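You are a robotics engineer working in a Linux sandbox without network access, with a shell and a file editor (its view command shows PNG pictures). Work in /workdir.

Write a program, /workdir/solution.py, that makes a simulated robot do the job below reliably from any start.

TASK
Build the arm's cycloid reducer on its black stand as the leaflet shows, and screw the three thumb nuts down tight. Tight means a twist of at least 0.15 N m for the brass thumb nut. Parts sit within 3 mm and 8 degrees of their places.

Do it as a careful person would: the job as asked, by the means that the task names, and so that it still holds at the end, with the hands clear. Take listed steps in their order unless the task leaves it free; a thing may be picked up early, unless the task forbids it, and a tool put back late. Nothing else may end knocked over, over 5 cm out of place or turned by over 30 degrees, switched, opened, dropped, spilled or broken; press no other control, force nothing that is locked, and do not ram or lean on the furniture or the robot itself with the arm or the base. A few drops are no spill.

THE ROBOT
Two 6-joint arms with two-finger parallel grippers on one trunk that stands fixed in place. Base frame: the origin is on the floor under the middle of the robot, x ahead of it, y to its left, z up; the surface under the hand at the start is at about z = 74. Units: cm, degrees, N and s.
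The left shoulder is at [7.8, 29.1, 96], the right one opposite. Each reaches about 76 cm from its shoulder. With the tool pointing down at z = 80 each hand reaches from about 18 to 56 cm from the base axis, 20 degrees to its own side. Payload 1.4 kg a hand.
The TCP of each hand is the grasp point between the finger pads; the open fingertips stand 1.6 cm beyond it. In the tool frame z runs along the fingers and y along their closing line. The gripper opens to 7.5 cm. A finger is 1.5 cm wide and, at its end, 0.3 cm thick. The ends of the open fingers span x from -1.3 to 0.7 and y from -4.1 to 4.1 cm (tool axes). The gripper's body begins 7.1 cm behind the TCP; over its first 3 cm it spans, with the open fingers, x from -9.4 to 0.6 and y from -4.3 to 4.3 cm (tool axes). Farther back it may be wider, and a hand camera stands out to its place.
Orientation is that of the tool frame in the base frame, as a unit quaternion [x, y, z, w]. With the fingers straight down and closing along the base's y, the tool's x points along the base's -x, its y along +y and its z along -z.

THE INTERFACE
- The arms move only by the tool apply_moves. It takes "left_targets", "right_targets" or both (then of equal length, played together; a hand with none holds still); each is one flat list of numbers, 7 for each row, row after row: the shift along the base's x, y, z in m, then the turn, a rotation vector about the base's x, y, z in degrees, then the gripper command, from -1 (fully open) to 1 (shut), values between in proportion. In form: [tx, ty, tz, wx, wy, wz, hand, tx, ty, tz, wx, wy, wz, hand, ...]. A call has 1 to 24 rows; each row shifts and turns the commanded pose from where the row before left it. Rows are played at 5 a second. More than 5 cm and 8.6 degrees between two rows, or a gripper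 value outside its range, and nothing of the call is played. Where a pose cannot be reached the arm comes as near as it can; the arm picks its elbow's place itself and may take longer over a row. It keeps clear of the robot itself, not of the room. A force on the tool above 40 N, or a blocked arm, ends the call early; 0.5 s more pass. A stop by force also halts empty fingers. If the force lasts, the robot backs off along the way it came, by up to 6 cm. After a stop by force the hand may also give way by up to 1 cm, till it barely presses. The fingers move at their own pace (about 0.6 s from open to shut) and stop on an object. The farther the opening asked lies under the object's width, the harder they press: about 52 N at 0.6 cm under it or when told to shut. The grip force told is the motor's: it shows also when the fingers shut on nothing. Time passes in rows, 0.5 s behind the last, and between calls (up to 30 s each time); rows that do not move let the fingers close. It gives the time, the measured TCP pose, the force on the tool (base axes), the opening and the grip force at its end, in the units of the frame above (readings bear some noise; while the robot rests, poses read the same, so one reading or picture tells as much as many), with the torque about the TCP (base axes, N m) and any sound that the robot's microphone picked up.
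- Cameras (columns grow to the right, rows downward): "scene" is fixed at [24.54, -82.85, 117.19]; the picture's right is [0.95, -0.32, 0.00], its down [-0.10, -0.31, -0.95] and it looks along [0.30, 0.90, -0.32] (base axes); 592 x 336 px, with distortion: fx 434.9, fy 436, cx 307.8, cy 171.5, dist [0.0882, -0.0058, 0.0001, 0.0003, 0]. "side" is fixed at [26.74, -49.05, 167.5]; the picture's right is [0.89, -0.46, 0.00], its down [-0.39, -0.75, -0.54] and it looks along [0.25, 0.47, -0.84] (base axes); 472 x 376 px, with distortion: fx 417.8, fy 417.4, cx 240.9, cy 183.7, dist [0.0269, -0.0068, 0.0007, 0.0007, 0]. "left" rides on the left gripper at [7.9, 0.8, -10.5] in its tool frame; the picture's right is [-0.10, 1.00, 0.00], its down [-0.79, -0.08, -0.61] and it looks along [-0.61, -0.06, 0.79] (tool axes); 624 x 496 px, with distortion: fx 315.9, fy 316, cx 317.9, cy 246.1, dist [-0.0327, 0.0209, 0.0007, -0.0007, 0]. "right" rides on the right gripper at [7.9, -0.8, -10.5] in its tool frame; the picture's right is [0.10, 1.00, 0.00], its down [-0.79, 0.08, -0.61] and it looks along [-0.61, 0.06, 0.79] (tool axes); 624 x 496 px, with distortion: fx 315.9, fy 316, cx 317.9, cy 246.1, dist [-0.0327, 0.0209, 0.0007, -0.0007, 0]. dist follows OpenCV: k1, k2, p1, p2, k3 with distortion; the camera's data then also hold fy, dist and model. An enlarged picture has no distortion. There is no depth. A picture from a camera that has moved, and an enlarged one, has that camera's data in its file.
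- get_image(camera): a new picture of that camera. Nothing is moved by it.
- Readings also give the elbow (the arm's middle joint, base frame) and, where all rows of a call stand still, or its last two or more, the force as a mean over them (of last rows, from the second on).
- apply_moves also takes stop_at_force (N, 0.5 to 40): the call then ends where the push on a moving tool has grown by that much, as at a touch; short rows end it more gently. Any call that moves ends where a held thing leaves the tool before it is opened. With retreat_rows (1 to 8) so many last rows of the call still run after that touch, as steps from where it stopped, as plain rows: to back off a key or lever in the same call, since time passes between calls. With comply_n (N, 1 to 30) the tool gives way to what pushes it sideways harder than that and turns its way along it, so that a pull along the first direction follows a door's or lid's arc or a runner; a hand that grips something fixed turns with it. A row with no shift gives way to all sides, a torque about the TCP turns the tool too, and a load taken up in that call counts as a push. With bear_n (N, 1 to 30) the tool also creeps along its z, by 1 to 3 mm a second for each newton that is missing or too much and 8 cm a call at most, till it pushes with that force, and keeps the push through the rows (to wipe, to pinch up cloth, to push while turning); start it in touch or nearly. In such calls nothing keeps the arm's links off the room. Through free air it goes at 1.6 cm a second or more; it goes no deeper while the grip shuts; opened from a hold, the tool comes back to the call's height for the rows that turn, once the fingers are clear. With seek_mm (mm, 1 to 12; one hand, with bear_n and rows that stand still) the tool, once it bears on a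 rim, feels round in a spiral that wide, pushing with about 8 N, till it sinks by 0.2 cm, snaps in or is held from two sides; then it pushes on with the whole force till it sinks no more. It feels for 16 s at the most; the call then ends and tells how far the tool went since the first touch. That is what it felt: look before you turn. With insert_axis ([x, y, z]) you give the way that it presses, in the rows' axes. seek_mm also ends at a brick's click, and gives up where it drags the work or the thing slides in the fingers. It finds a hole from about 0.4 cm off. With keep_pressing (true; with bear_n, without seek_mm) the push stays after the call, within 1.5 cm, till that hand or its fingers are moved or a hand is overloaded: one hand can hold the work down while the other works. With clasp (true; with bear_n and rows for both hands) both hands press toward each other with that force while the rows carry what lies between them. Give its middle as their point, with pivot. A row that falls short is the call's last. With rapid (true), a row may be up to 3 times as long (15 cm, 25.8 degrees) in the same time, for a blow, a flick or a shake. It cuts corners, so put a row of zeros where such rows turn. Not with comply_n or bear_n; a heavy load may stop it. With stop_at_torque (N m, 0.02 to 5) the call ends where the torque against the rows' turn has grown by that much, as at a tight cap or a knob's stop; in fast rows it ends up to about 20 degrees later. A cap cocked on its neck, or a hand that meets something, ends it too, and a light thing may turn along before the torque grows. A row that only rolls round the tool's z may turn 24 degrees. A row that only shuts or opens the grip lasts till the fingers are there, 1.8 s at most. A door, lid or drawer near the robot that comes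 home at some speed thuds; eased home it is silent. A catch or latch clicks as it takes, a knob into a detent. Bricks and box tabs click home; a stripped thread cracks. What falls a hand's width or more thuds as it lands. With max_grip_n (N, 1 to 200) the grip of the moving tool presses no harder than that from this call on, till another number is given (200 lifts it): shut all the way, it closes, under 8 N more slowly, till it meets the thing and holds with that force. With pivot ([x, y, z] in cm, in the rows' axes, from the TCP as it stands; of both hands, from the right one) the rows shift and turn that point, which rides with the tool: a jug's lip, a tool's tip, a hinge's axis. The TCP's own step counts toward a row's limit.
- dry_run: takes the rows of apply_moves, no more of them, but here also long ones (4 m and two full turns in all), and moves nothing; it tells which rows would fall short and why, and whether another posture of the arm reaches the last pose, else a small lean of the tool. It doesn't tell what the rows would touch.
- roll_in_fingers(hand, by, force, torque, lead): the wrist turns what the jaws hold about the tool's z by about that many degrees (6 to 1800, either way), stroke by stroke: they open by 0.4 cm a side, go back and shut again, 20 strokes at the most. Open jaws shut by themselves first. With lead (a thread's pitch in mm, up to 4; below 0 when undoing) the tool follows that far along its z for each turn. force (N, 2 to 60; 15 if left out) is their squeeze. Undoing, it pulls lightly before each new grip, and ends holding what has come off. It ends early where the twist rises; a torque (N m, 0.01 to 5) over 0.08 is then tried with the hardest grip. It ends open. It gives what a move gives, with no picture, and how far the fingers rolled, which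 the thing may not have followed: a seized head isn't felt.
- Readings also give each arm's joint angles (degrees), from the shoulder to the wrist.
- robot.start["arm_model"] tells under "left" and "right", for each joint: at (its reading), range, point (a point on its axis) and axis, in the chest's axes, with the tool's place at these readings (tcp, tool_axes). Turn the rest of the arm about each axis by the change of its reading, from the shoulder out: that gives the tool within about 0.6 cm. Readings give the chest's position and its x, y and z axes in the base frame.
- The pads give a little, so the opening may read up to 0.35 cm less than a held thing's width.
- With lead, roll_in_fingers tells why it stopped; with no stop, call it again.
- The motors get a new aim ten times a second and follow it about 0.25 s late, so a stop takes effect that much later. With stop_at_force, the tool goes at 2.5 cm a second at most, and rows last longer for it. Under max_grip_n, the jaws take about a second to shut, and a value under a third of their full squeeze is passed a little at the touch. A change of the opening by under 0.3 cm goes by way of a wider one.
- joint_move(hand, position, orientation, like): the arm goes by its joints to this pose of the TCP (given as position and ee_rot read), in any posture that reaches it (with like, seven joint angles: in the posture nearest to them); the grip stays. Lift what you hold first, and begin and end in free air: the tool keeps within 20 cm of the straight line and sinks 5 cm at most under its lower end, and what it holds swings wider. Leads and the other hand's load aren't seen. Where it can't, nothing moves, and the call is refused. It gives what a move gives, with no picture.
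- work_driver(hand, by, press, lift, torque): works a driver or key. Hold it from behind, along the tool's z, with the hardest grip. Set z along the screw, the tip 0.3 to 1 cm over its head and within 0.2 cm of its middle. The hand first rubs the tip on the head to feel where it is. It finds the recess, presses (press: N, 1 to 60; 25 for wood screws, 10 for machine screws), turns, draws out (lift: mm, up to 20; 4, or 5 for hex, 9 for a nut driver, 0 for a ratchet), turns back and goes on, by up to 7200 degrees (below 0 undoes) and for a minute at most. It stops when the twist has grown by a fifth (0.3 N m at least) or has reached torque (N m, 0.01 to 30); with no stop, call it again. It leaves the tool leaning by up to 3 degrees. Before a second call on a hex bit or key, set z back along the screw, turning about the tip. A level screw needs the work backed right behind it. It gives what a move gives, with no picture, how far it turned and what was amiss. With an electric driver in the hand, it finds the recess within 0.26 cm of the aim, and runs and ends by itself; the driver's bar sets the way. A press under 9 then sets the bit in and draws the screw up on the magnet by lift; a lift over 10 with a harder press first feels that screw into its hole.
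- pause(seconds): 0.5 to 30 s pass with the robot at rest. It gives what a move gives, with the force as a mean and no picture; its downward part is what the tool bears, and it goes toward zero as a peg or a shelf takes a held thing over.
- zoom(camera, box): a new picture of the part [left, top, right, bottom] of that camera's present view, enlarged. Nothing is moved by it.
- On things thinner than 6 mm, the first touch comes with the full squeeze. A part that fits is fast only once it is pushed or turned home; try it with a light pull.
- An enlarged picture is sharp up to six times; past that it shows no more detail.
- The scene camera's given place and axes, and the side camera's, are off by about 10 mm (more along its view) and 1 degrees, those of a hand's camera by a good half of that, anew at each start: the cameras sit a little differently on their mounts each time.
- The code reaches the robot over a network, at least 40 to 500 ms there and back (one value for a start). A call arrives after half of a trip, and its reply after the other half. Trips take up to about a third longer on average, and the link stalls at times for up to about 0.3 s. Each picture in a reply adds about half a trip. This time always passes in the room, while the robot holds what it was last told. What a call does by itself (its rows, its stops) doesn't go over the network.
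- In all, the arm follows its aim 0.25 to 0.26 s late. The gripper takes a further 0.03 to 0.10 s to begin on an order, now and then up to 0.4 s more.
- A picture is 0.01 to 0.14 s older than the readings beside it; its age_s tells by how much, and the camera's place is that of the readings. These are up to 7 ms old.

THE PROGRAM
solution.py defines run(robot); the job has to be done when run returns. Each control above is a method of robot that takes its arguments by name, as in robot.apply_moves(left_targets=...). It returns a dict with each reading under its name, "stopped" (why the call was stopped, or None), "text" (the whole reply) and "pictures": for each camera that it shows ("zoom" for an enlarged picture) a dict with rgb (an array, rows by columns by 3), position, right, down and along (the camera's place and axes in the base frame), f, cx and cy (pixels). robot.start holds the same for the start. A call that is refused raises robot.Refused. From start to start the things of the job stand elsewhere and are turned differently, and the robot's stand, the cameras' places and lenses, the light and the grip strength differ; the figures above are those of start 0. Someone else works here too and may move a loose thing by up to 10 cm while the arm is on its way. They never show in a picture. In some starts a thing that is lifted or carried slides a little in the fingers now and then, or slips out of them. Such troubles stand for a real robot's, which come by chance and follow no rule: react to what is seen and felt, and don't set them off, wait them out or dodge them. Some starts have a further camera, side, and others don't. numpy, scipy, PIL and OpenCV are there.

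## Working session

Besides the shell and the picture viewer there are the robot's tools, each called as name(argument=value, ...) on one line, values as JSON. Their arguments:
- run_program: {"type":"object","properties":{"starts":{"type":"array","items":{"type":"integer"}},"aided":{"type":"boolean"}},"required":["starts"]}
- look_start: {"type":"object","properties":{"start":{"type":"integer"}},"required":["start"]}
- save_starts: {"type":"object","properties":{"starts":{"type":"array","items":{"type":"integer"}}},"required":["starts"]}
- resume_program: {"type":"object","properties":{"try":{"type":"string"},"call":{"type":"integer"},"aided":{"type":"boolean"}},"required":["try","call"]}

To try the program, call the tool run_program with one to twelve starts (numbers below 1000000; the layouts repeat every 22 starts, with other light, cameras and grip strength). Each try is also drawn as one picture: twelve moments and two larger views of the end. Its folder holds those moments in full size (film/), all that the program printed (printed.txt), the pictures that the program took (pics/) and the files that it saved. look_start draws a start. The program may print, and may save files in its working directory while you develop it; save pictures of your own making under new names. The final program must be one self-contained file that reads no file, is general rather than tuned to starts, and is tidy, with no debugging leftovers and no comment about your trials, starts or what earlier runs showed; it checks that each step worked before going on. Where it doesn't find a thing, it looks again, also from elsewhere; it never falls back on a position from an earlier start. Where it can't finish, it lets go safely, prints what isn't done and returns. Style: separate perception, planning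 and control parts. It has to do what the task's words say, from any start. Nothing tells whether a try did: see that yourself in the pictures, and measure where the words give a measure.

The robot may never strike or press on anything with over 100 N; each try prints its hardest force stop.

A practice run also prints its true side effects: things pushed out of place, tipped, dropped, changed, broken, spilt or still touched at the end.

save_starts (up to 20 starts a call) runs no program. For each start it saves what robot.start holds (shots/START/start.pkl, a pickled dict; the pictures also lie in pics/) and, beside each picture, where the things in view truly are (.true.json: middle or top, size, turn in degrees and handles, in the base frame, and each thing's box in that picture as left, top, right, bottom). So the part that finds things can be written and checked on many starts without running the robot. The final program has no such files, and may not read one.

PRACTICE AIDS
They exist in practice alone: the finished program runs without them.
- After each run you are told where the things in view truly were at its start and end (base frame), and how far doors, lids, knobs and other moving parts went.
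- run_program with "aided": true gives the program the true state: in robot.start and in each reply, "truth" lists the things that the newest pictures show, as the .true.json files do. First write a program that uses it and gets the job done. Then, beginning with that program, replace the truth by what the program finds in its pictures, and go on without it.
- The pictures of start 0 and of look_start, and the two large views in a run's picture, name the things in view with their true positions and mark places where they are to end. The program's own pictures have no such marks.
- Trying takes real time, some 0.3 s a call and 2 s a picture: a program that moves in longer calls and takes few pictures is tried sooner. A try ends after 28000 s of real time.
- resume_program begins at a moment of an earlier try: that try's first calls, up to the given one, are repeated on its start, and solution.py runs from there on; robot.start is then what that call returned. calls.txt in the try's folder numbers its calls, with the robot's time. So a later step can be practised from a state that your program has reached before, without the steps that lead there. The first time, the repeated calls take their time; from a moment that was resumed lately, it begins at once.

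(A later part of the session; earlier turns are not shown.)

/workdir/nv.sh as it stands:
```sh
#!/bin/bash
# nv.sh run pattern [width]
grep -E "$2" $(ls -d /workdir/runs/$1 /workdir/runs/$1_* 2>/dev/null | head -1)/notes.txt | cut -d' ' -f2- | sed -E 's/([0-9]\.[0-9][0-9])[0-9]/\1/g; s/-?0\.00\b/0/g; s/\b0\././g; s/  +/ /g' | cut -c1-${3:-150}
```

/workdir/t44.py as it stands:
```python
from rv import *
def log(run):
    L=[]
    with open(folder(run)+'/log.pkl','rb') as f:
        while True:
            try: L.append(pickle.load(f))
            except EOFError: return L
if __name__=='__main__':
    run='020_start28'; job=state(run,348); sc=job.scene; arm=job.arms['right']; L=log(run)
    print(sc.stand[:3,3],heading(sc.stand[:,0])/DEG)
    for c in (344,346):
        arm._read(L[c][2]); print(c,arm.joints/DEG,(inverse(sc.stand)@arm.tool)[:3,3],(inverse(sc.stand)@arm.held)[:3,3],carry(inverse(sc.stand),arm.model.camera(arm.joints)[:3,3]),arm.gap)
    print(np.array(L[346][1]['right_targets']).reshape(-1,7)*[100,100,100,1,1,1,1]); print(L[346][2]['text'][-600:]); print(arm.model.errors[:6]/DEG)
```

```bash
cd /workdir; cat src/50_arm.py src/55_scout.py
```

```text
# ======================================================================================
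# Control
# ======================================================================================

class Arm:
    """Moves one arm. Its joints are soft and stick, so each command leads the joint by its friction."""

    FRICTION = DEG * np.array([0.28, 0.85, 0.6, 0.53, 0.44, 0.38])
    STIFFNESS = 100 * np.array([80, 80, 80, 20, 10, 10])
    WRIST = np.array([0, 0, 0, 1, 1, 1])

    def __init__(self, robot, hand):
        self.robot, self.hand = robot, hand
        self.model = ArmModel(hand)
        self.kinematics = self.model.kinematics
        self._read(robot.start)
        self.steady()
        self.opening = WIDEST
        self.drift = DEG * np.array([0, 0, 0, 0.15, 0, 0])
        self.load = None
        self.told_mounts = []

    @property
    def tool(self):
        return self.model.tool(self.joints)

    @property
    def held(self):
        """The pose of the part in the fingers."""
        return self.tool @ self.load.frame

    @property
    def holding(self):
        return self.gap > self.opening + 0.25

    @property
    def fingers(self):
        return finger_shape(max(self.gap, self.load.kind.width) if self.load else self.gap), self.tool

    def _read(self, reply):
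        self.told = pose(Rotation.from_quat(reply[self.hand + "_ee_rot"]).as_matrix(), reply[self.hand + "_position"])
        self._match(self.kinematics.from_reading(reply[self.hand + "_joint angles"]), self.told, 0.0005)
        self.gap = reply[self.hand + "_finger_gap"]
        self.force = np.array(reply.get(self.hand + "_mean force", reply[self.hand + "_force"]))  #dev
        self.torque = np.array(reply[self.hand + "_ft_torque"])

    def _match(self, joints, told, doubt):
        """Sharpens coarse joint angles by the tool's pose as the robot tells it."""
        tool = self.kinematics.forward(joints)
        weights = np.repeat([200, 1000], 3)
        miss = weights * np.r_[told[:3, 3] - tool[:3, 3], turn_vector(told @ inverse(tool))]
        jacobian = weights[:, None] * self.kinematics.jacobian(joints, tool[:3, 3])
        self.joints = joints + np.linalg.solve(jacobian.T @ jacobian + np.eye(6) / doubt ** 2, jacobian.T @ miss)

    def _rows(self, commands, openings):
        """The robot's rows for a list of joint commands, rounded as it rounds them."""
        rows = []
        for joints, opening in zip(commands, openings):
            goal = self.kinematics.forward(np.clip(joints, *self.kinematics.limits.T))
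            shift, spin = goal[:3, 3] - self.aim[:3, 3], turn_vector(goal @ inverse(self.aim)) / DEG
            count = int(max(length(shift) / 4.95, length(spin) / 8.5)) + 1
            shift, spin = (shift / count).round(2), (spin / count).round(2)
            self.aim = pose(turn(spin * count * DEG) @ self.aim[:3, :3], self.aim[:3, 3] + shift * count)
            rows += [[*shift / 100, *spin, np.clip(1 - 2 * opening / WIDEST, -1, 1)]] * count
        return np.array(rows)

    def play(self, commands, openings=None):
        openings = np.broadcast_to(self.opening if openings is None else openings, len(commands))
        if not np.isfinite(commands).all():
            raise Setback("a pose is out of reach")
        if self.load and self.load.kind is COVER:
            commands = [joints - self.sag(joints) for joints in commands]
        rows = self._rows(commands, openings)
        for chunk in np.array_split(rows, -(-len(rows) // 24)):
            reply = self.robot.apply_moves(**{self.hand + "_targets": chunk.ravel().tolist()})
            self.opening = (1 - chunk[-1, 6]) * WIDEST / 2
            self._read(reply)
            trouble = reply["stopped"] or next((key for key in reply if "out of reach" in key), None)
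            if trouble:
                note("STOPPED", reply["text"])  #dev
                raise Setback(trouble)

    def steady(self):
        """Commands the present pose outright: rows are relative, and a stop leaves it unknown how far they got."""
        self.aim, self.aim_known = self.told, True
        try:
            self._read(self.robot.joint_move(hand=self.hand, position=self.aim[:3, 3].tolist(),
                                             orientation=Rotation.from_matrix(self.aim[:3, :3]).as_quat().tolist()))
        except self.robot.Refused:
            self.aim_known = False

    def led(self, path):
        """The commands under which the joints follow a path in spite of their friction."""
        lead, commands = np.zeros(6), []
        for before, after in zip([self.joints, *path], path):
            lead = np.clip(lead + (after - before) / (0.06 * DEG), -1, 1)
            commands.append(after + lead * self.FRICTION)
        return np.array(commands)

    def glide(self, legs, opening=None, pace=1.0):
        """Follows legs of joint angles; the fingers take the new opening once they are on their way."""
        if not all(np.isfinite(leg).all() for leg in legs):
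            raise Setback("a pose is out of reach")
        path, ends = [self.joints], []
        for leg in legs:
            path += list(paced(self.kinematics, np.vstack([path[-1], leg]), pace))
            ends.append(len(path) - 1)
        path += path[-1:] * int(min(np.ptp(stretch(path)), stretch(path[-1]), 12))
        openings = np.full(len(path), self.opening if opening is None else opening)
        openings[:ends[0] + 1 if len(legs) > 1 else 0] = self.opening
        self.play(self.led(path[1:] + path[-1:]), openings)
        miss = path[-1] - self.joints  #dev
        note("  glide", self.hand, len(path), "miss", miss / DEG, self.tool[:3, 3] - self.model.tool(path[-1])[:3, 3], "F", self.force)  #dev
        if self.aim_known and np.abs(self.joints - path[-1]).max() > 7 * DEG:
            raise Setback("the arm did not follow")

    def move(self, tool, pace=0.5):
        """Goes straight to a pose nearby."""
        start = self.tool
        self.glide([np.array([self.model.joints(between(start, tool, share)) for share in (0.25, 0.5, 0.75, 1)])],
                   pace=pace)

    def reach(self, tool):
        """Goes straight to a pose nearby, and again while it is off; tells whether it got there."""
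        for ease in (1, 1, 1, 1.6, 2):
            miss = tool[:3, 3] - self.tool[:3, 3]
            if abs(miss[2] + 0.05) > 0.12 * ease or length(miss) > 0.25 * ease:
                self.move(shifted(tool, 0.1 * EZ * (miss[2] < -1)))
        return length(tool[:3, 3] - self.tool[:3, 3]) < 0.6

    def sweep(self, tools):
        self.glide([np.array([self.model.joints(tool) for tool in tools])], pace=1.25)

    def travel(self, obstacles, tool, opening=None):
        """Goes over the obstacles to a pose in free air."""
        goal = self.model.joints(tool)
        if self.kinematics.room(goal) < 0:
            raise Setback("a pose is out of reach")
        points = np.vstack([hand_points(gap, self.model.mount)[0] for gap in (self.gap, opening or self.gap)])
        if self.load:
            points = np.vstack([points, carry(self.load.frame, self.load.kind.shape.points[::3])])
        self.glide(route(self.model, obstacles, self.joints, goal, points, 2.6 if self.load else 1.8), opening)
        if not self.aim_known:
            self.steady()

    def wiggle(self, point, shift, yaw):
        """Shifts and turns a point of the hand by a little with the wrist, which a fading shake frees of friction."""
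        jacobian = self.model.jacobian(self.joints, point)[:, 3:]
        effect = np.vstack([self.landing(point) @ jacobian[:3], jacobian[5]])
        goal = self.joints + np.r_[0, 0, 0, np.linalg.solve(effect, [*shift, yaw])]
        shakes = np.r_[np.linspace(2, 0.8, 5) * (-1) ** np.arange(5), 0]
        change = goal - self.joints  #dev
        self.play(goal - self.drift + np.outer(shakes, self.WRIST * self.FRICTION))
        self.drift += 0.35 * self.WRIST * (self.joints - goal).clip(-0.3 * DEG, 0.3 * DEG)
        note("  wiggle", change[3:] / DEG, "miss", (goal - self.joints) / DEG, "drift", self.drift / DEG)  #dev

    def landing(self, point):
        """The matrix that takes a point's offset from a target to where it lands when the shoulder sinks."""
        way = self.model.jacobian(self.joints, point)[:3, 1]
        return np.c_[np.eye(2), -way[:2] / way[2]]

    def sink(self, point, depth):
        """Lowers a point of the hand with the shoulder alone, so that the other joints stay put."""
        angle = -depth / self.model.jacobian(self.joints, point)[2, 1]
        angles = np.linspace(0.7 * self.FRICTION[1], 1.05 * self.FRICTION[1] + angle, 4)
        self.play(self.joints + np.outer(angles, np.eye(6)[1]))

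    def strain(self, joints, point, force):
        """How far the commands must lie beyond the joints for a point of the hand to press down."""
        return -force * self.model.jacobian(joints, point)[2] / self.STIFFNESS

    def sag(self, joints):
        """How far the joints give under the cover, the only part heavy enough to matter."""
        return self.strain(joints, carry(self.model.tool(joints), self.load.centre), 1.3) * (1, 1, 1, 2.4, 1, 1)

    def press(self, point, tool, force):
        """Goes straight to a pose and presses down with that force on what the hand meets there."""
        start = self.tool
        shares = np.r_[np.linspace(0, 1, int(length((tool - start)[:3, 3]) / 0.6) + 3)[1:], 1]
        path = np.array([self.model.joints(between(start, tool, share)) for share in shares])
        commands = self.led(path) + np.outer(shares ** 4, self.strain(self.joints, point, force))
        self.play(commands)
        note("  press", force, "miss", self.tool[:3, 3] - tool[:3, 3], "F", self.force, "lag", (commands[-1] - self.joints) / DEG)  #dev

    def jiggle(self, point, force, radius, twist=0.0):
        """Eases off, then presses down while the wrist circles and twists, so that a caught part works itself in."""
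        phases = np.arange(15) * 2 * np.pi / 4.6
        swell = np.sin(np.linspace(0.2, np.pi, len(phases))) ** 0.7
        jacobian = self.model.jacobian(self.joints, point)
        effect = np.vstack([jacobian[:2, 3:], jacobian[5, 3:]])
        wishes = np.c_[radius * np.cos(phases), radius * np.sin(phases), twist * np.sin(phases / 2)]
        changes = np.c_[np.zeros((len(phases), 3)), np.linalg.solve(effect, wishes.T * swell).T]
        lead = np.clip(changes / (0.05 * DEG), -1, 1) * self.FRICTION
        push = np.eye(6)[1] * self.FRICTION + self.strain(self.joints, point, force)
        start = self.tool  #dev
        self.play(self.joints + changes + lead + np.outer(np.minimum(np.arange(len(phases)) / 3, 1), push))
        note("  jiggle", force, radius, "went", self.tool[:3, 3] - start[:3, 3], "F", self.force)  #dev

    def grip(self, opening):
        self.play([self.joints] * 3, opening)

    def picture(self, centre, zoom):
        """An enlarged part of the hand camera's view."""
        half = LENS[2] / (2 * np.clip(zoom, 1, 6))
        centre = np.clip(centre, half, LENS[2] - half)
        picture = self.robot.zoom(camera=self.hand, box=np.r_[centre - half, centre + half].tolist())["pictures"]["zoom"]
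        axes = Rotation.from_matrix(np.c_[picture["right"], picture["down"], picture["along"]]).as_matrix()
        told, nominal = pose(axes, picture["position"]), self.kinematics.mount
        self.told_mounts.append(difference(self.kinematics.forward(self.joints) @ nominal, told))
        self._match(self.joints, told @ inverse(nudged(nominal, np.median(self.told_mounts, 0))), 0.003)
        return picture

    def look(self, points, margin=0.0):
        """A view that holds the points and a margin round them."""
        local = carry(inverse(self.model.camera(self.joints)), np.atleast_2d(points))
        pixels = np.vstack([(local[:, :2] + side * margin) / local[:, 2:] for side in (-1, 1)]) * LENS[0] + LENS[1]
        low, high = pixels.min(0).clip(0, LENS[2]), pixels.max(0).clip(0, LENS[2])
        picture = self.picture((low + high) / 2, (LENS[2] / np.maximum(high - low, 1)).min())
        return View(picture, self.model.camera(self.joints))


class Scout:
    """Takes the hand cameras to where they see the stand and the parts, and keeps the scene up to date."""

    sought = None  #dev
    CALIBRATION_VIEWS = ((24, 10, 0, 0), (20, 25, 45, 0), (34, 0, 45, 20), (22, 5, 15, -35), (36, 15, -15, 0),
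                         (17, 30, 0, 0), (22, 5, -15, 35), (20, 25, -45, 0))  # distance, tilt, swing, roll

    def __init__(self, arms, scene):
        self.arms, self.scene = arms, scene
        self.working, self.calibrated, self.greys = set(HANDS), [], {}
        self.sought = None  # the kind that is being searched for

    def park(self, hand):
        arm = self.arms[hand]
        bearing = arm.kinematics.side * 55 * DEG
        place = arm.kinematics.base + 32 * toward(bearing) + 3 * EZ
        arm.travel(Obstacles(self.scene), pose(hand_axes(bearing, 12 * DEG), place), WIDEST)
        self.working.discard(hand)

    def call(self, hand):
        """The arm of that side, once the other is out of its way."""
        for other in self.working - {hand}:
            self.park(other)
        self.working.add(hand)
        return self.arms[hand]

    def face(self, target, distance, hands=None, **wishes):
        """Turns the camera of the handiest arm on a target."""
        obstacles = Obstacles(self.scene)
        options = [(cost + 3 * (hand not in self.working) + 8 * (farther - 1), hand, tool)
                   for hand in hands or self.calibrated for farther in (1, 1.25, 1.6, 2.2, 3)
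                   for cost, tool in [viewpoint(self.arms[hand].model, obstacles, target, farther * distance, **wishes)]]
        _, hand, tool = min(options, key=lambda option: option[0])
        arm = self.call(hand)
        arm.travel(obstacles, tool)
        return arm

    def stand_places(self, hand):
        """Places where the stand may be, the likeliest first."""
        if self.scene.stand is not None:
            yield self.scene.stand[:3, 3]
        arm, doubtful = self.arms[hand], []
        for x, y in ((45, 8), (36, 34), (38, -14)):
            target = np.array([x, y * arm.kinematics.side, TABLE + PLATE_HEIGHT])
            view = self.face(target, 38, [hand]).look(target, 100)
            for score, place in dark_squares(view, [arm.fingers]):
                note("dark", score, place)  #dev
                if score > 0.45:
                    yield place
                else:
                    doubtful.append((score, place))
        yield from (place for _, place in sorted(doubtful, key=lambda pair: -pair[0]))

    def spot_stand(self, hand):
        """The stand's pose as this arm's camera sees it, if it finds it; notes the tone that steel has to it."""
        for place in self.stand_places(hand):
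            arm = self.face(place, 32, [hand], tilt=10 * DEG)
            view = arm.look(place, 13)
            fit = recognise_stand(view, stand_shape(), place, [arm.fingers])
            keep(view, "spot", ("stand", fit.frame))  #dev
            if fit.support > 0.42:
                self.greys[hand] = grey_by_pins(view, fit.frame)
                return fit.frame
        return None

    def calibrate(self):
        """Finds the stand, and learns from views of it how far the arms are from their readings."""
        sightings = []
        for hand in HANDS + HANDS:
            arm = self.arms[hand]
            frame, mounted = None if hand in self.calibrated else self.spot_stand(hand), False
            if frame is None:
                continue
            self.calibrated.append(hand)
            seen = inverse(arm.model.camera(arm.joints)) @ frame
            sightings.append((arm.model, arm.joints, seen))
            greys = [self.greys[hand]]
            for index, (distance, *angles) in enumerate(self.CALIBRATION_VIEWS):
                mounted = mounted or arm.model.fit_mount(arm.picture(np.array([312, 270]), 1.6), arm.gap)
                if index in (0, 2):
                    frame = self.scene.stand = calibrate(sightings, frame)
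                self.face(frame[:3, 3], distance, [hand], **dict(zip(("tilt", "swing", "roll"), DEG * np.array(angles))))
                view = arm.look(carry(frame, box_corners((-7, -7, 0), (7, 7, 1))))
                fit = locate(view, stand_shape(), at_depths(view, frame, np.arange(-2, 2.1, 0.5)),
                             3 * view.focus / distance, leeway(1, 0.05, 0.05), [arm.fingers], shrink=3, keep=3)
                note("sighting", hand, fit.support, fit.count, difference(frame, fit.frame))  #dev
                keep(view, "sighting", ("stand", fit.frame))  #dev
                if fit.support > 0.42:
                    sightings.append((arm.model, arm.joints, inverse(view.camera) @ fit.frame))
                    greys.append(grey_by_pins(view, fit.frame))
            self.greys[hand] = np.median(greys, 0)
            self.scene.stand = calibrate(sightings, frame)

    def scan(self, centre, distance=34, **wishes):
        """Notes the parts around a point of the table."""
        arm, scene = self.face(centre, distance, **wishes), self.scene
        patch = Patch(arm.look(centre, 0.37 * distance), centre, [arm.fingers] + scene.fixtures(), self.greys[arm.hand])
        parts = [part for part in patch.parts_with(self.sought) if not scene.over_stand(part)]
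        note("scan", centre, [(p.kind.name, p.foot, p.support, p.lying) for p in parts])  #dev
        keep(patch.view, "scan", ("centre", upright(centre)), *[(p.kind.name, p.frame) for p in parts])  #dev
        scene.take_in(patch, parts)

    def survey(self, kinds, **wishes):
        """Scans the table outward from the stand until all parts of these kinds are found."""
        scene, places = self.scene, self.scene.chart.points(TABLE)
        reach = np.min([length((places - arm.kinematics.base)[..., :2]) for arm in self.arms.values()], 0)
        field = (reach < 76) & (length(places - scene.stand[:3, 3]) < 52) & (Obstacles(scene).clearance(places, False) > 2)
        self.scan_behind_stand(kinds)
        for _ in range(30):
            wanted = field & ~scene.searched & ~(scene.beyond & scene.seen)
            share = scene.chart.share(wanted, 0, 11) * wanted
            if not any(scene.missing(kind) > 0 for kind in kinds) or share.max() < 0.015:
                break
            score = share * np.exp(-(length(places - scene.stand[:3, 3]) / 26) ** 2 - (reach / 75) ** 6)
            for hand in self.working:
                score *= np.where(places[..., 1] * self.arms[hand].kinematics.side > -10, 1, 0.3)
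            centre = places[np.unravel_index(score.argmax(), score.shape)]
            self.scan(centre, **wishes)
            field &= length(places - centre) > 9

    def scan_behind_stand(self, kinds):
        """Looks down behind the stand, with the wrist rolled so that the camera stands far out."""
        scene, middle = self.scene, np.r_[self.scene.stand[:2, 3], TABLE]
        for hand in sorted(self.calibrated, key=lambda hand: length(middle - self.arms[hand].kinematics.base)):
            kinematics = self.arms[hand].kinematics
            places = middle + 13 * toward(heading(middle - kinematics.base) + np.array([0, -0.4, 0.4]))
            if any(scene.missing(kind) > 0 for kind in kinds) and not scene.searched[scene.chart.cells(places)].all():
                self.scan(places[0], 30, hands=[hand], tilt=20 * DEG, roll=90 * DEG * kinematics.side)

    def scan_outskirts(self):
        """Looks round the parts at the edge of what is known, where the hand will need room."""
        scene = self.scene
        for part in list(scene.loose):
            near = length(scene.chart.places - part.foot[:2]) < part.kind.radius + 6
            if (scene.beyond & ~scene.seen)[near].mean() > 0.1:
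                self.scan(np.r_[part.foot[:2], TABLE])

    def scan_stand(self, kind):
        """Looks for a part that has fallen on the stand."""
        scene = self.scene
        for swing in np.array([-45, 45]) * DEG:
            arm = self.face(scene.stand[:3, 3], 27, swing=swing)
            view = arm.look(scene.stand[:3, 3], 10)
            stand = sight_stand(view, scene.assembly(), scene.stand, [arm.fingers]).frame
            for level in (0, DISC.height, THREAD_END):
                patch = Patch(view, carry(stand, level * EZ), [arm.fingers], self.greys[arm.hand], reach=12)
                strays = [part for part in patch.parts_with(kind) if part.kind is kind and scene.over_stand(part) and all(
                    length(view.project(part.centre) - view.project(carry(stand, other.centre))) > view.focus / 27
                    for other in scene.fitted if other.kind.colour == kind.colour and kind not in LEANS)]
                note("strays", level, [(p.foot, p.support, p.lying) for p in strays])  #dev
                keep(view, "strays", *[(p.kind.name, p.frame) for p in strays])  #dev
                scene.loose = distinct(scene.loose + strays)

    def find(self, kind):
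        """The loose parts of a kind; where it knows of none, it looks for them again, also from elsewhere."""
        scene = self.scene
        for wishes in ({}, {"tilt": 20 * DEG, "swing": 45 * DEG}, {"tilt": 20 * DEG, "swing": -45 * DEG}):
            self.sought = kind
            self.survey([kind], **wishes)
            self.sought = None
            if scene.missing(kind) > 0:
                self.scan_stand(kind)
            if scene.spare(kind):
                return scene.spare(kind)
            scene.forget(scene.stand[:3, 3], np.inf)
        raise Setback("the " + kind.name + " was not found")

    def shaft_yaw(self):
        """How the flat of the motor's shaft is turned on the stand."""
        shaft, stand, views = shaft_shape(), self.scene.stand, []
        for swing in np.array([-55, 55]) * DEG:
            arm = self.face(stand[:3, 3], 19, tilt=15 * DEG, swing=swing)
            view = arm.look(stand[:3, 3], 5)
            seen = sight_stand(view, stand_shape(), stand, [arm.fingers]).frame
            views.append((arm.look(carry(seen, EZ), 1), seen))
        options = [inverse(seen) @ refine(view, shaft, guess, leeway(0.01, 0, 10 * DEG)).frame
                   for view, seen in views for guess in best_turns(view, shaft, seen, 2 * np.pi, keep=3)]
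        fits = [[refine(view, shaft, seen @ turned, leeway(0.01, 0, DEG), reaches=(3,)) for view, seen in views]
                for turned in options]
        best = max(fits, key=lambda pair: sum(fit.support for fit in pair))
        note("shaft", [(heading(o[:, 0]) / DEG, [f.support for f in p]) for o, p in zip(options, fits)])  #dev
        for (view, _), fit in zip(views, best): keep(view, "shaft", ("shaft", fit.frame))  #dev
        return heading(sum((inverse(seen) @ fit.frame)[:, 0] for (_, seen), fit in zip(views, best)))

    def inspect(self, arm, part):
        """Measures a loose part from close by; forgets it if it is not there."""
        kind, others = part.kind, [arm.fingers] + self.scene.around(part)
        view = arm.look(part.centre, min(kind.size / 2 + 1.3, 6.5))
        if part.lying:
            fit = fit_leaning(view, kind, part.centre, 1.2, others, [lean(part.frame) / DEG])
        else:
            fit = fit_part(view, kind, part.frame, 1.3, others, (5 if part.aslant else 1) * DEG, depth=1.5)
        if kind in LEANS and fit.support < 0.55:
            other = fit_leaning(view, kind, part.centre, 1.5, others, LEANS[kind])
            fit = other if other.support > max(fit.support, 0.43) + 0.12 else fit
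        note("inspect", kind.name, fit.support, fit.count, Part(kind, fit.frame).foot, fit.frame[:2, 2] / DEG)  #dev
        keep(view, "inspect", (kind.name, fit.frame))  #dev
        if fit.support < (0.35 if kind is COVER else 0.42):
            self.scene.lose(part, 14)
            raise Setback("the " + kind.name + " is not where it was")
        part.frame, part.support = fit.frame, 1.0
        if not self.scene.over_stand(part):
            level = TABLE + TRAY_HEIGHT * (part.foot[2] > TABLE + TRAY_HEIGHT / 2)
            part.frame = shifted(part.frame, EZ * (level - part.foot[2]))
        return Part(kind, fit.frame)

    def inspect_load(self, arm):
        """Measures how the held part sits in the fingers."""
        kind = arm.load.kind
        view = arm.look(carry(arm.tool, arm.load.centre), min(kind.size / 2 + 0.5, 7))
        fit = fit_held(view, Part(kind, arm.held), arm.fingers)
        note("load", kind.name, fit.support, fit.count, (inverse(arm.tool) @ fit.frame)[:3, 3] - arm.load.frame[:3, 3], turn_vector(inverse(arm.tool) @ fit.frame @ inverse(arm.load.frame)) / DEG)  #dev
        keep(view, "load", (kind.name, fit.frame), ("fingers%f" % max(arm.gap, kind.width), arm.tool))  #dev
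        if fit.support < 0.35:
            raise Setback("the " + kind.name + " does not sit well in the fingers")
        arm.load.frame = inverse(arm.tool) @ shifted(fit.frame, BLOOM * (fit.frame[:3, 3] - view.eye))

    def sight_seat(self, arm, seat):
        """Measures the held part and the stand in one picture; gives the stand's pose."""
        kind, assembly, stand = seat.kind, self.scene.assembly(), self.scene.stand
        points = [carry(arm.tool, arm.load.centre), *carry(stand, [seat.frame[:3, 3], EZ])]
        view = arm.look(points, np.clip(kind.radius + 1, 3, 6))
        stand = sight_stand(view, assembly, stand, [arm.fingers, (kind.shape, arm.held)])
        fit = locate(view, kind.shape, [arm.held], 12, leeway(0.2, DEG, DEG * bool(kind.fold)),
                     [arm.fingers, (assembly, stand.frame)], keep=1)
        note("  sight", stand.support, stand.count, difference(self.scene.stand, stand.frame), "held", fit.support, view.camera[:3, :3].T @ (fit.frame - arm.held)[:3, 3], view.camera[:3, :3].T @ turn_vector(fit.frame @ inverse(arm.held)) / DEG)  #dev
        keep(view, "seat", ("stand", stand.frame), (kind.name, fit.frame), *[(p.kind.name, stand.frame @ p.frame) for p in self.scene.fitted[-1:]])  #dev
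        if length(np.cross(fit.frame[:3, 3] - arm.held[:3, 3], unit(arm.held[:3, 3] - view.eye))) > 0.04 or fit.support < 0.3:
            self.inspect_load(arm)
        if stand.support < 0.3:
            raise Setback("the stand is not seen well")
        if not kind.fold:
            arm.load.frame = arm.load.frame @ upright((0, 0, 0), -heading((inverse(stand.frame) @ arm.held)[:, 0]))
        return stand.frame

    def sight_fitted(self, arm, part, low, high):
        """Finds a part that was let go at its place, between two heights; gives its height and the stand's pose."""
        scene, kind, assembly = self.scene, part.kind, self.scene.assembly(part)
        view = arm.look(carry(scene.stand, [part.foot + EZ * kind.height, part.foot, EZ]), np.clip(kind.radius + 1, 3, 6))
        stand = sight_stand(view, assembly, scene.stand, [arm.fingers, (kind.shape, scene.stand @ part.frame)]).frame
        others = [arm.fingers, (assembly, stand)]
        guesses = [stand @ shifted(part.frame, EZ * (height - part.foot[2])) for height in np.arange(low, high, 0.15)]
        fit = locate(view, kind.core, guesses, 10, leeway(0.15, DEG, 5 * DEG * (kind is DISC)), others, keep=3)
        eye, foot = carry(inverse(stand), [view.eye, fit.frame[:3, 3]])
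        sight = foot - eye
        foot += sight * (BLOOM if kind in GEAR else (part.foot - foot)[:2] @ sight[:2] / (sight[:2] @ sight[:2]))
        note("fitted", kind.name, fit.support, fit.count, foot - part.foot, foot - eye - sight, (inverse(stand) @ fit.frame)[:2, 2] / DEG)  #dev
        keep(view, "fitted", ("stand", stand), (kind.name, fit.frame))  #dev
        if fit.support < 0.35 or length((foot - part.foot)[:2]) > 0.4:
            raise Setback("the " + kind.name + " is not seen at its place")
        if kind in (CAM, DISC, ROLLER):
            self.measure_gear(view, CAM if kind is CAM else DISC, stand, others)
        return foot[2], stand

    def measure_gear(self, view, kind, stand, others):
        """Notes how the cam or the disc is turned."""
        scene = self.scene
        fit = fit_part(view, kind, stand @ upright(scene.eccentric, scene.disc_yaw), 0.3, others, 0, 0)
        yaw = heading((inverse(stand) @ fit.frame)[:, 0])
        note("gear", kind.name, fit.support, (inverse(stand) @ fit.frame)[:3, 3], "cam", heading(scene.eccentric) / DEG, "yaw", yaw / DEG, "mesh", wrap(yaw - np.pi + heading(scene.eccentric) / 7, 2 * np.pi / 7) / DEG)  #dev
        if fit.support > 0.4 and kind is DISC:
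            scene.set_gear(heading(scene.eccentric), yaw)
        elif fit.support > 0.4 and abs(wrap(yaw - heading(scene.eccentric))) < 25 * DEG:
            scene.set_gear(yaw)
```

```bash
cd /workdir; cat src/60_job.py; cat hooks.py
```

```text
# ======================================================================================
# The job
# ======================================================================================

SQUEEZE = 0.8  # how far under a part's width the fingers are told to close
TIGHT = 0.3  # N m as read; twice what is asked, since the joints' friction is in the reading


class Job:
    """Brings the parts to their seats one by one, and tightens the nuts."""

    def __init__(self, robot):
        self.robot = robot
        self.arms = {hand: Arm(robot, hand) for hand in HANDS}
        self.scene = Scene()
        self.scout = Scout(self.arms, self.scene)
        self.tight = []

    @property
    def models(self):
        return {hand: self.arms[hand].model for hand in self.scout.calibrated}

    def work(self):
        if self.scene.eccentric is not None: self.prepare = int  #dev
        self.persist(self.prepare)
        checkpoint(self)  #dev
        if self.scene.fitted: self.fetch = int  #dev
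        self.fetch()
        if self.scene.fitted and self.scene.fitted[-1].kind is NUT and self.scene.fitted[-1] not in self.tight: self.persist(self.tighten, self.scene.fitted[-1])  #dev
        while open_seats(self.scene):
            self.persist(self.fit_next)
            checkpoint(self)  #dev
            if self.scene.fitted[-1].kind is NUT:
                self.persist(self.tighten, self.scene.fitted[-1])
                checkpoint(self)  #dev

    def undone(self):
        counts = [(kind, kind.count - sum(part.kind is kind for part in self.scene.fitted)) for kind in KINDS]
        return ([f"{count} x {kind.name} not fitted" for kind, count in counts if count]
                + [f"{NUT.count - len(self.tight)} x {NUT.name} not tightened"])

    def persist(self, step, *arguments, attempts=8):
        """Tries a step till it works, each time with empty hands and in another way."""
        self.scene.shunned.clear()
        for attempt in range(attempts):
            try:
                if attempt:
                    self.free_hands()
                return step(*arguments)
            except (Setback, self.robot.Refused) as setback:
                print("Setback:", setback)
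                note("SETBACK", setback)  #dev
                checkpoint(self)  #dev
                self.scene.shunned += [self.arms[hand].tool[:3, :3] for hand in self.scout.working]
        raise Setback("it does not work after several attempts")

    def free_hands(self):
        """Sets down what a hand still holds, and notes where it lost what it held."""
        for arm in [self.arms[hand] for hand in self.scout.working]:
            arm.steady()
            arm.grip(arm.opening)
            if arm.load and arm.holding:
                self.set_down(arm, resting_spot(arm.model, self.scene, arm.tool, arm.load))
            elif arm.load:
                self.scene.forget(arm.tool[:3, 3], 25)
                arm.load = None
            elif arm.holding:
                arm.grip(arm.gap + 1)

    def prepare(self):
        self.scout.calibrate()
        if self.scene.stand is None:
            raise Setback("the stand was not found")
        self.scout.survey(KINDS)
        self.scout.scan_outskirts()
        self.scene.set_gear(self.scout.shaft_yaw())

    def withdraw(self):
        self.free_hands()
        for hand in list(self.scout.working):
            self.scout.park(hand)

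    def fetch(self):
        """Brings up the parts behind the stand while it is bare; what stays there is tried again in its turn."""
        try:
            for _ in range(14):
                if not self.persist(self.fetch_next):
                    break
                checkpoint(self)  #dev
        except Setback:
            self.persist(self.free_hands)

    def fetch_next(self):
        self.scout.survey(KINDS)
        plan = plan_fetch(self.models, self.scene)
        if plan.cost < 45:
            self.carry_out(plan)
        return plan.cost < 45

    def fit_next(self):
        seat = open_seats(self.scene)[0]
        arm = self.take_up(seat.kind, seat_costs(self.models, self.scene, seat))
        self.insert(arm, seat)
        self.let_go(arm, seat)

    def take_up(self, kind, placing, by_top=False):
        """Gets a part into a hand, by way of the table where no first grasp suits the place that it is for."""
        for _ in range(8):
            plan = plan_carry(self.models, self.scene, self.scout.find(kind), placing, by_top=by_top)
            if plan.hand is None:
                break
            self.carry_out(plan)
            if self.arms[plan.hand].load:
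                return self.arms[plan.hand]
        raise Setback("the " + kind.name + " cannot be taken up")

    def carry_out(self, plan):
        arm = self.scout.call(plan.hand)
        seen, grasp = self.approach(arm, plan)
        if grasp is None:
            return
        if plan.push is None:
            self.pick(arm, plan.part, seen, grasp)
            if plan.spot is not None:
                self.set_down(arm, plan.spot)
        elif plan.raking is None:
            self.slide(arm, plan.part, shifted(grasp, -0.5 * unit(plan.push)), plan.push + 0.5 * unit(plan.push))
        else:
            self.rake(arm, plan, seen)

    def approach(self, arm, plan):
        """Looks at a part from close by. Gives it as seen, and the grasp for it unless the plan no longer suits."""
        part, kind, model = plan.part, plan.part.kind, arm.model
        before, above = Part(kind, part.frame), lookout(model, Obstacles(self.scene, part), part, plan.grasp)
        pushing = plan.push is not None and plan.raking is None
        arm.travel(Obstacles(self.scene), above, WIDEST if pushing else opening_for(kind, part.by_top))
        aside = not np.allclose(above[:3, :3], plan.grasp[:3, :3])
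        seen = self.scout.inspect(arm, part)
        seen = Part(kind, part.frame) if aside else seen
        turned = wrap(part.yaw - before.yaw, 2 * np.pi / (2 if part.lying else kind.fold or 1))
        turned *= (kind is not FLANGE or part.lying) and plan.push is None and not part.aslant
        tipped = part.aslant and length(difference(before.frame, part.frame)[3:]) > 5 * DEG
        grasp = upright(seen.foot, turned) @ shifted(plan.grasp, -before.foot)
        note("pick", kind.name, arm.hand, "moved", part.foot - before.foot, turned / DEG, "joints", model.joints(plan.grasp) / DEG, model.joints(grasp)[2] / DEG, "aside" * aside)  #dev
        if not (length(part.foot - before.foot) < 1.5 and abs(turned) < 12 * DEG and not tipped
                and stretch(model.joints(grasp)) < stretch(model.joints(plan.grasp)) + 7):
            return seen, None
        if aside and plan.raking is None:
            arm.travel(Obstacles(self.scene), over(part, grasp))
        return seen, grasp

    def slide(self, arm, part, start, push):
        """Takes the tool down to a pose at a part, and pushes the part along the table."""
        arm.move(shifted(start, 1.2 * EZ))
        arm.reach(start)
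        if (arm.tool - start)[2, 3] < 0.6:
            for share in (0.3, 1):
                arm.move(shifted(start, share * push - 0.15 * EZ), pace=0.15)
        went = (arm.tool - start)[:3, 3]
        note("sweep", went, push)  #dev
        keep(arm.look(part.centre + went, 4), "dragged", ("fingers%f" % arm.gap, arm.tool), (part.kind.name, shifted(part.frame, went)))  #dev
        arm.move(shifted(arm.tool, 3.5 * EZ - 0.5 * unit(push)))
        self.scene.lose(part, 5)
        self.scene.forget(part.foot + went, 9)
        if length(went - push) > 2:
            raise Setback("the hand is held up as it slides the " + part.kind.name)

    def rake(self, arm, plan, seen):
        """Sets the flange over a part that the fingers cannot get at, and draws the part along by its pins."""
        cage = cage_for(self.scene, seen)
        self.take_up(FLANGE, {plan.hand: plan.raking}, by_top=True)
        frames = [shifted(cage.frame, share * plan.push) for share in (0, 0.2, 0.5, 1)]
        turned = best_turn(arm.model, Obstacles(self.scene, plan.part), arm.load, frames, 120)
        start = cage.frame @ turned @ inverse(arm.load.frame)
        arm.travel(Obstacles(self.scene), shifted(start, 2.5 * EZ))
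        self.check_load(arm)
        self.slide(arm, plan.part, shifted(start, cage.foot - carry(start, arm.load.frame[:3, 3])), plan.push)
        self.check_load(arm)
        self.set_down(arm, resting_spot(arm.model, self.scene, arm.tool, arm.load))

    def pick(self, arm, part, seen, grasp):
        if part.by_top:
            arm.reach(shifted(grasp, 0.9 * EZ))
        self.take(arm, seen, grasp)
        self.scene.loose.remove(part)
        arm.move(shifted(arm.tool, 2.5 * EZ))
        self.check_load(arm)

    def check_load(self, arm):
        """Looks at the held part, unless the stand hides it."""
        underside = Part(arm.load.kind, shifted(arm.held, -arm.load.kind.height * EZ))
        if in_sight(arm.model, Obstacles(self.scene, *self.scene.loose), underside, arm.tool) > 0.9:
            self.scout.inspect_load(arm)

    def take(self, arm, part, grasp):
        kind = part.kind
        if not arm.reach(grasp):
            raise Setback("the fingers do not get down to the " + kind.name)
        held = inverse(arm.tool) @ part.frame
        arm.grip(kind.width - SQUEEZE)
        note("gripped", arm.gap, held[:3, 3])  #dev
        if abs(arm.gap - kind.width) > 0.5:
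            raise Setback("the fingers missed the " + kind.name)
        arm.load = Part(kind, shifted(held, -EY * Part(kind, held).centre[1]))

    def set_down(self, arm, spot):
        """Leaves the held part on the table; spot holds the place and the tool's axes."""
        kind = arm.load.kind
        tool = shifted(spot, spot[:3, 3] - Part(kind, spot @ arm.load.frame).foot)
        arm.travel(Obstacles(self.scene), shifted(tool, 2.2 * EZ))
        arm.move(shifted(tool, 0.5 * EZ))
        arm.press(spot[:3, 3], shifted(tool, -0.2 * EZ), 0.5)
        part = Part(kind, arm.held)
        note("set down", part.foot, lean(part.frame) / DEG)  #dev
        if not part.lying:
            part.frame = upright(np.r_[part.foot[:2], TABLE], part.yaw)
        arm.load = None
        self.scene.loose.append(part)
        arm.grip(opening_for(kind))
        arm.move(shifted(arm.tool, 3.5 * EZ))

    def insert(self, arm, seat):
        """Slips the held part over what it has to go on, and lowers it till the fingers can let go."""
        def holding_at(height):
            return self.scene.stand @ seat.at(height) @ inverse(arm.load.frame)

        frames = [self.scene.stand @ seat.at(height) for height in (seat.release, seat.entry + 1.8)]
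        turned = best_turn(arm.model, Obstacles(self.scene), arm.load, frames, seat.kind.fold or 60)
        arm.load.frame = arm.load.frame @ inverse(turned)
        arm.travel(Obstacles(self.scene), holding_at(seat.entry + 1.6))
        for _ in range(4):
            stand = self.enter(arm, seat)
            if stand is not None and self.lower(arm, seat, stand):
                return
            arm.move(holding_at(seat.entry + 0.7))
        raise Setback("the " + seat.kind.name + " does not go on")

    def enter(self, arm, seat):
        """Gets the held part's underside past the entry; gives the stand's pose as last seen, or None."""
        def offset():
            return (inverse(stand) @ arm.held - seat.at(seat.entry))[:3, 3]

        stand = self.line_up(arm, seat)
        arm.sink(arm.held[:3, 3], offset()[2] + 0.55)
        for radius in (0.13, 0.28, 0.4):
            if offset()[2] > -0.33:
                note("sank", offset())  #dev
                arm.jiggle(arm.held[:3, 3], 1.5, radius, 0.1 / seat.kind.radius * bool(seat.kind.fold))
        stand = self.scout.sight_seat(arm, seat)
        note("sunk", -offset()[2], offset()[:2], "F", arm.force)  #dev
        return stand if offset()[2] < -0.25 and length(offset()[:2]) < 0.4 else None

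    def line_up(self, arm, seat):
        """Brings the held part just above where it enters; gives the stand's pose as last seen."""
        for attempt in range(10):
            stand = self.scout.sight_seat(arm, seat)
            target, held = stand @ seat.at(seat.entry), arm.held
            point, twist = held[:3, 3], turn_vector(target @ inverse(held))
            gap, landing = point[2] - target[2, 3], arm.landing(point)
            miss, ease = landing @ (target[:3, 3] - 0.08 * EZ - point), 1 + max(attempt - 2, 0) / 6
            note("line", seat.kind.name, "gap", gap, "miss", miss, "twist", twist / DEG)  #dev
            low = gap < 0.05 and length(miss) > seat.slack
            if low:
                arm.move(shifted(arm.tool, (0.6 - gap) * EZ))
            if low or gap > 0.85 or length(miss) > 0.4 or length(twist[:2]) > 1.8 * DEG * ease:
                arm.move(shifted(target, 0.45 * np.r_[-landing[:, 2], 1]) @ inverse(arm.load.frame))
            elif max(length(miss), abs(twist[2]) * max(seat.kind.radius, 3)) > seat.slack * ease:
                arm.wiggle(point, miss, twist[2])
            else:
                return stand
        raise Setback("the " + seat.kind.name + " cannot be lined up")

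    def lower(self, arm, seat, stand):
        """Takes a part that has entered the rest of the way down; tells whether it got there.

        A part that has to mesh is tried at a few turns to either side.
        """
        def above():
            return (inverse(stand) @ arm.held)[2, 3] - seat.release

        def holding_at(height):
            return stand @ seat.at(seat.release + height) @ upright((0, 0, 0), yaw) @ inverse(arm.load.frame)

        for yaw in np.array([0, 8, -8, 16, -16, 24, -24] if seat.kind in (CAM, FLANGE) else [0]) * DEG:
            if yaw:
                arm.move(shifted(arm.tool, 0.3 * EZ))
                arm.move(holding_at(above()))
            if above() > 0.1:
                arm.press(arm.held[:3, 3], holding_at(0), 3 * (seat.release == seat.height))
            for force, radius, twist in ((2, 0.15, 0.1), (3, 0.28, 0.15), (6, 0.2, 0.18))[:1 if yaw else 3]:
                if above() > 0.18:
                    arm.jiggle(arm.held[:3, 3], force, radius, twist / seat.kind.radius)
            note("lowered", above(), yaw / DEG)  #dev
            if above() < -0.2 and seat.release > seat.height:
                arm.move(shifted(arm.tool, -above() * EZ))
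            if above() <= 0.18:
                return True
        return False

    def let_go(self, arm, seat):
        """Opens the fingers and checks the part. One that stands proud is pressed home, or else taken out again."""
        kind, part, held = seat.kind, Part(seat.kind, seat.frame), arm.load.frame
        top = kind.height - kind.grip_height
        arm.load = None
        self.scene.forget(arm.tool[:3, 3], 20)
        arm.grip(kind.width + 0.7)
        for force in (4, 10, None):
            arm.move(self.scene.stand @ seat.at(seat.release + top + 1.2) @ inverse(held))
            height, stand = self.scout.sight_fitted(arm, part, seat.height, seat.entry + 0.2)
            if height < seat.height + 0.17:
                return self.scene.seat(part)
            if force:
                arm.grip(sum(kind.face) - 0.3)
                arm.press(arm.tool[:3, 3], stand @ seat.at(seat.height + top) @ inverse(held), force)
                arm.jiggle(arm.tool[:3, 3], force, 0.08, 0.1 / kind.radius)
        arm.grip(kind.width + 0.7)
        self.take(arm, Part(kind, stand @ seat.at(height)), stand @ seat.at(max(height, seat.release)) @ inverse(held))
        raise Setback("the " + kind.name + " does not go home")

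    def tighten(self, nut):
        """Turns a nut down its stud, stroke by stroke, till it is tight."""
        scene, twists = self.scene, [0]
        hand, grips = plan_stroke(self.models, scene, nut)
        if len(grips) < 4:
            raise Setback("there is no room to turn the nut")
        arm = self.scout.call(hand)
        arm.travel(Obstacles(scene), shifted(grips[0], carry(scene.stand, nut.foot + 3 * EZ)), opening_for(NUT))
        for _ in range(10 * len(YAWS) // len(grips)):
            nut.frame[2, 3], stand = self.scout.sight_fitted(arm, nut, THREAD_END, THREAD_START + 0.2)
            turns = (nut.foot[2] - THREAD_END) / PITCH
            drops = np.linspace(0, 0.25 if nut.foot[2] > THREAD_START - 0.05 else 0.08, len(grips))
            tools = [shifted(grip, carry(stand, nut.foot - drop * EZ)) for grip, drop in zip(grips, drops)]
            if not arm.reach(tools[0]):
                raise Setback("the fingers do not get down to the nut")
            arm.grip(NUT.width - SQUEEZE)
            free = 0 if twists[-1] > TIGHT else int((turns - 0.4) * len(YAWS))
            done = 1
            while done < len(tools) and min(twists[-2:]) < TIGHT:
                arm.sweep(tools[done:max(free, done + 2)])
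                done = min(max(free, done + 2), len(tools))
                twists.append(arm.torque[2])
                note("twist", turns, done, arm.torque, arm.force, arm.gap)  #dev
                if not arm.holding:
                    raise Setback("the fingers slid off the nut")
            arm.grip(opening_for(NUT))
            if min(twists[-2:]) >= TIGHT:
                if turns > 2.5:
                    raise Setback("the nut binds before it is down")
                return self.tight.append(nut)
            arm.sweep(tools[done - 2::-1])
        raise Setback("the nut does not get tight")


def run(robot):
    job = Job(robot)
    try:
        job.work()
        print("The reducer is built and its nuts are tight.")
    except Setback:
        print("Not done:", "; ".join(job.undone()))
    try:
        job.persist(job.withdraw)
    except Setback:
        print("Not done: the hands are not clear of the work.")


# ---- development hooks
import os as _os, time as _time, pickle as _pickle
np.set_printoptions(precision=3, suppress=True, linewidth=200)
DEV = {"log": None, "robot": None, "views": 0, "t0": _time.time()}
def _fmt(v):
    if isinstance(v, (float, np.floating)): return "%.3f" % v
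    if isinstance(v, (list, tuple)): return "[" + " ".join(map(_fmt, v)) + "]"
    if isinstance(v, np.ndarray): return "(" + " ".join(("%.3f" % x).rstrip("0").rstrip(".") for x in v.ravel()) + ")"
    return str(v)
def note(*values):
    r = DEV["robot"]
    line = ("c%d p%d t%d " % (r.n, r.pics, r.time) if r else "") + " ".join(map(_fmt, values))
    print(line, file=DEV["log"], flush=True)
def keep(view, label, *items):
    """items: (name, frame)"""
    if DEV["log"]:
        with open("fits.pkl", "ab") as f:
            _pickle.dump((DEV["robot"].pics, label, view.focus, view.centre, view.camera, items), f)
def checkpoint(job):
    if DEV["log"]:
        with open("state_%d.pkl" % DEV["robot"].n, "wb") as f:
            _pickle.dump(DEV["freeze"](job), f)
        note("checkpoint")
```

```bash
cd /workdir; cat t65.py; cat rv.py; cat t62.py; python t65.py 030_start51 disc 44 44 2>&1 | cut -c1-300 | tail -20; ./nv.sh 030_start51 'scan|SETBACK|REFUSED|STOPPED' 260 | head -24
```

```text
from rv import *
from t44 import log
import time
run,kind=sys.argv[1],[k for k in KINDS if sys.argv[2] in k.name][0]; job=state(run); sc=job.scene; L=log(run)
zs=[l for l in L if l[0]=='zoom']; ims=[]
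for k in kept(run,'scan'):
    if not int(sys.argv[3])<=k['n']<=int(sys.argv[4]): continue
    hand=zs[k['n']-1][1]['camera']; m=job.arms[hand].model; v=vw(k); t=time.time()
    P=Patch(v,k['items'][0][1][:3,3],[(finger_shape(zs[k['n']-1][2].get(hand+'_finger_gap',7.5)),v.camera@inverse(m.mount))]+sc.fixtures(),job.scout.greys[hand])
    ps=[p for p in P.parts_with(kind) if p.kind is kind]; print('p',k['n'],[(p.foot.round(1),round(p.support,2),round(lean(p.frame)/DEG)) for p in ps],'%.1fs'%(time.time()-t))
    if ps: k['items']=[(p.kind.name,p.frame) for p in ps]; ims.append(show(k,1))
if ims: save('a',grid(ims[:2],2))
"""review of a run's kept views"""
from tune import *
from devrun import thaw
import sys
KN={k.name:k for k in KINDS}
def folder(run): return sorted(glob.glob(f'/workdir/runs/{run}') or glob.glob(f'/workdir/runs/{run}_*') or glob.glob(f'/workdir/runs/{run}*'))[0]
def kept(run,label=None):
    d=folder(run); fs=sorted(glob.glob(d+'/pics/*zoom.png'),key=lambda f:int(os.path.basename(f).split('_')[0])); fs=[f for f in fs if not os.path.basename(f).startswith('000')]; out=[]
    with open(d+'/fits.pkl','rb') as f:
        while True:
            try: n,l,foc,c,cam,items=pickle.load(f)
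            except EOFError: break
            if label is None or l.startswith(label): out.append(dict(n=n,label=l,f=foc,cx=c[0],cy=c[1],cam=cam,items=items,file=fs[n-1] if n<=len(fs) else None))
    return out
def vw(k): return View(dict(k,rgb=cv2.imread(k['file'])[...,::-1]),k['cam'])
def shape_of(n):
    if n in KN: return KN[n].shape
    if n.startswith('fingers'): return finger_shape(float(n[7:]))
    return {'stand':stand_shape(),'shaft':shaft_shape()}.get(n)
def show(k,size=1.0,marks=True):
    v=vw(k); im=draw(v,[(shape_of(n),f) for n,f in k['items'] if shape_of(n) and marks])[::-1,::-1]
    im=cv2.resize(im,None,fx=size,fy=size,interpolation=cv2.INTER_AREA); cv2.putText(im,'p%d %s'%(k['n'],k['label']),(3,12),0,.4,(255,0,255),1); return im
def state(run,n=-1):
    fs=sorted(glob.glob(folder(run)+'/state_*.pkl'),key=lambda f:int(f.split('_')[-1][:-4])); return thaw(fs[n] if n<1 else folder(run)+'/state_%d.pkl'%n)
if __name__=='__main__':
    run,what=sys.argv[1:3]; size=float(sys.argv[3]) if len(sys.argv)>3 else .5
    ks=list({k['n']:k for k in kept(run) if str(k['n']) in what.split(',')}.values()) if what[0].isdigit() else kept(run,what)
    save('a',grid([show(k,size,len(sys.argv)<5) for k in ks],min(len(ks),int(2.6/size))))
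from rv import *
ims=[]
for a in sys.argv[1:]:
    run,ns=a.split(':'); ks={k['n']:k for k in kept(run)}
    ims+=[show(ks[int(n)],.55) for n in ns.split(',')]
save('a',grid(ims,min(4,len(ims))))
fallen lobed disc 0.680 0.654 (19.714 44.935 73.984) 1.159 True False
fallen lobed disc 0.123 0.104 (4.57 46.075 71.332) 22.955 False False
p 44 [] 4.7s
p23 t122 scan (48.91 42.40 74) [[brass thumb nut (54.91 39.56 74.10) .69 False]]
p24 t139 scan (41.68 50.68 74) [[cover (42.14 66.56 74.06) .77 False] [large black bearing (47.19 51.89 74.15) .68 False] [small red bearing (32.24 60.51 74.1) .69 False]]
p25 t146 scan (36 9.6 74) [[bronze roller (45.59 13.56 73.82) .70 False] [white spacer (36.59 17.32 73.98) .68 False] [white spacer (27.12 14.24 74.03) .66 False] [bronze roller (31.70 10.14 73.86) .64 False] [bronze roller (29.51 18.00 73.88) .55 False]]
p26 t155 scan (24.8 52 74) [[small red bearing (31.97 60.67 74.12) .72 False] [bronze roller (29.93 49.67 74.03) .66 False]]
p27 t160 scan (51.6 27.6 74) [[brass thumb nut (54.78 39.37 74.16) .71 False] [brass thumb nut (63.90 11.42 74.07) .70 False] [bronze roller (65.05 23.05 73.99) .70 False] [bronze roller (55.19 16.45 74.47) .66 False] [bronze roller (59.77 29.51 73.99) .64 Fal
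p28 t165 scan (25.6 32 74) [[bronze roller (29.61 18.41 74.01) .76 False] [brass thumb nut (24.83 33.18 74.02) .67 False] [white spacer (36.69 17.86 74.09) .66 False]]
p29 t170 scan (50.8 53.6 74) [[large black bearing (46.94 52.08 74.17) .69 False] [white spacer (66.61 48.24 73.74) .47 False] [white spacer (65.35 48.60 73.99) .46 False]]
p30 t175 scan (12.4 53.6 74) [[output flange (13.08 52.53 74.15) .64 False] [eccentric cam (5.54 47.83 74.26) .73 False]]
p31 t179 scan (35.6 69.6 74) [[cover (42.03 66.64 74.28) .67 False]]
p32 t186 scan (24.8 13.2 74) [[bronze roller (31.64 10.26 74.04) .76 False] [bronze roller (29.51 18.14 73.94) .74 False] [white spacer (36.56 17.53 74.06) .63 False] [white spacer (27.09 14.48 74.09) .61 False]]
p33 t191 scan (66 28 74) [[bronze roller (59.80 29.76 74.03) .71 False] [white spacer (67.76 28.48 74.18) .67 False] [bronze roller (65.13 23.33 74.03) .65 False] [bronze roller (59.90 21.14 74.7) .65 False] [bronze roller (84.03 44.28 74.17) .54 True] [bronze
p34 t198 scan (19.6 70 74) []
p35 t204 scan (51.2 6.4 74) [[brass thumb nut (63.71 11.38 74.06) .71 False] [bronze roller (45.77 13.50 74.02) .69 False] [bronze roller (55.04 16.69 74.47) .64 False]]
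p36 t210 scan (39.6 50.8 74) [[cover (41.76 66.84 74.13) .75 False] [large black bearing (46.91 52.19 74.14) .70 False]]
p37 t216 scan (-0 52.4 74) [[eccentric cam (5.51 47.93 74.34) .77 False]]
p38 t225 scan (33.2 .4 74) []
p39 t231 scan (64 61.2 74) []
p40 t235 scan (42.8 29.6 74) [[brass thumb nut (54.77 39.48 74.05) .73 False] [bronze roller (55.48 16.43 74.23) .69 False]]
p41 t241 scan (50.8 75.6 74) []
p42 t246 scan (7.2 69.6 74) []
p43 t250 scan (-5.6 45.2 74) [[eccentric cam (5.54 47.85 74.44) .79 False]]
p44 t256 scan (18 44.4 74) [[output flange (13.09 52.26 74.1) .70 False] [eccentric cam (5.59 47.54 74.42) .74 False] [bronze roller (29.76 49.57 74.01) .67 False]]
p45 t261 scan (28 81.2 74) []
p45 t284 STOPPED time: 284.4
```

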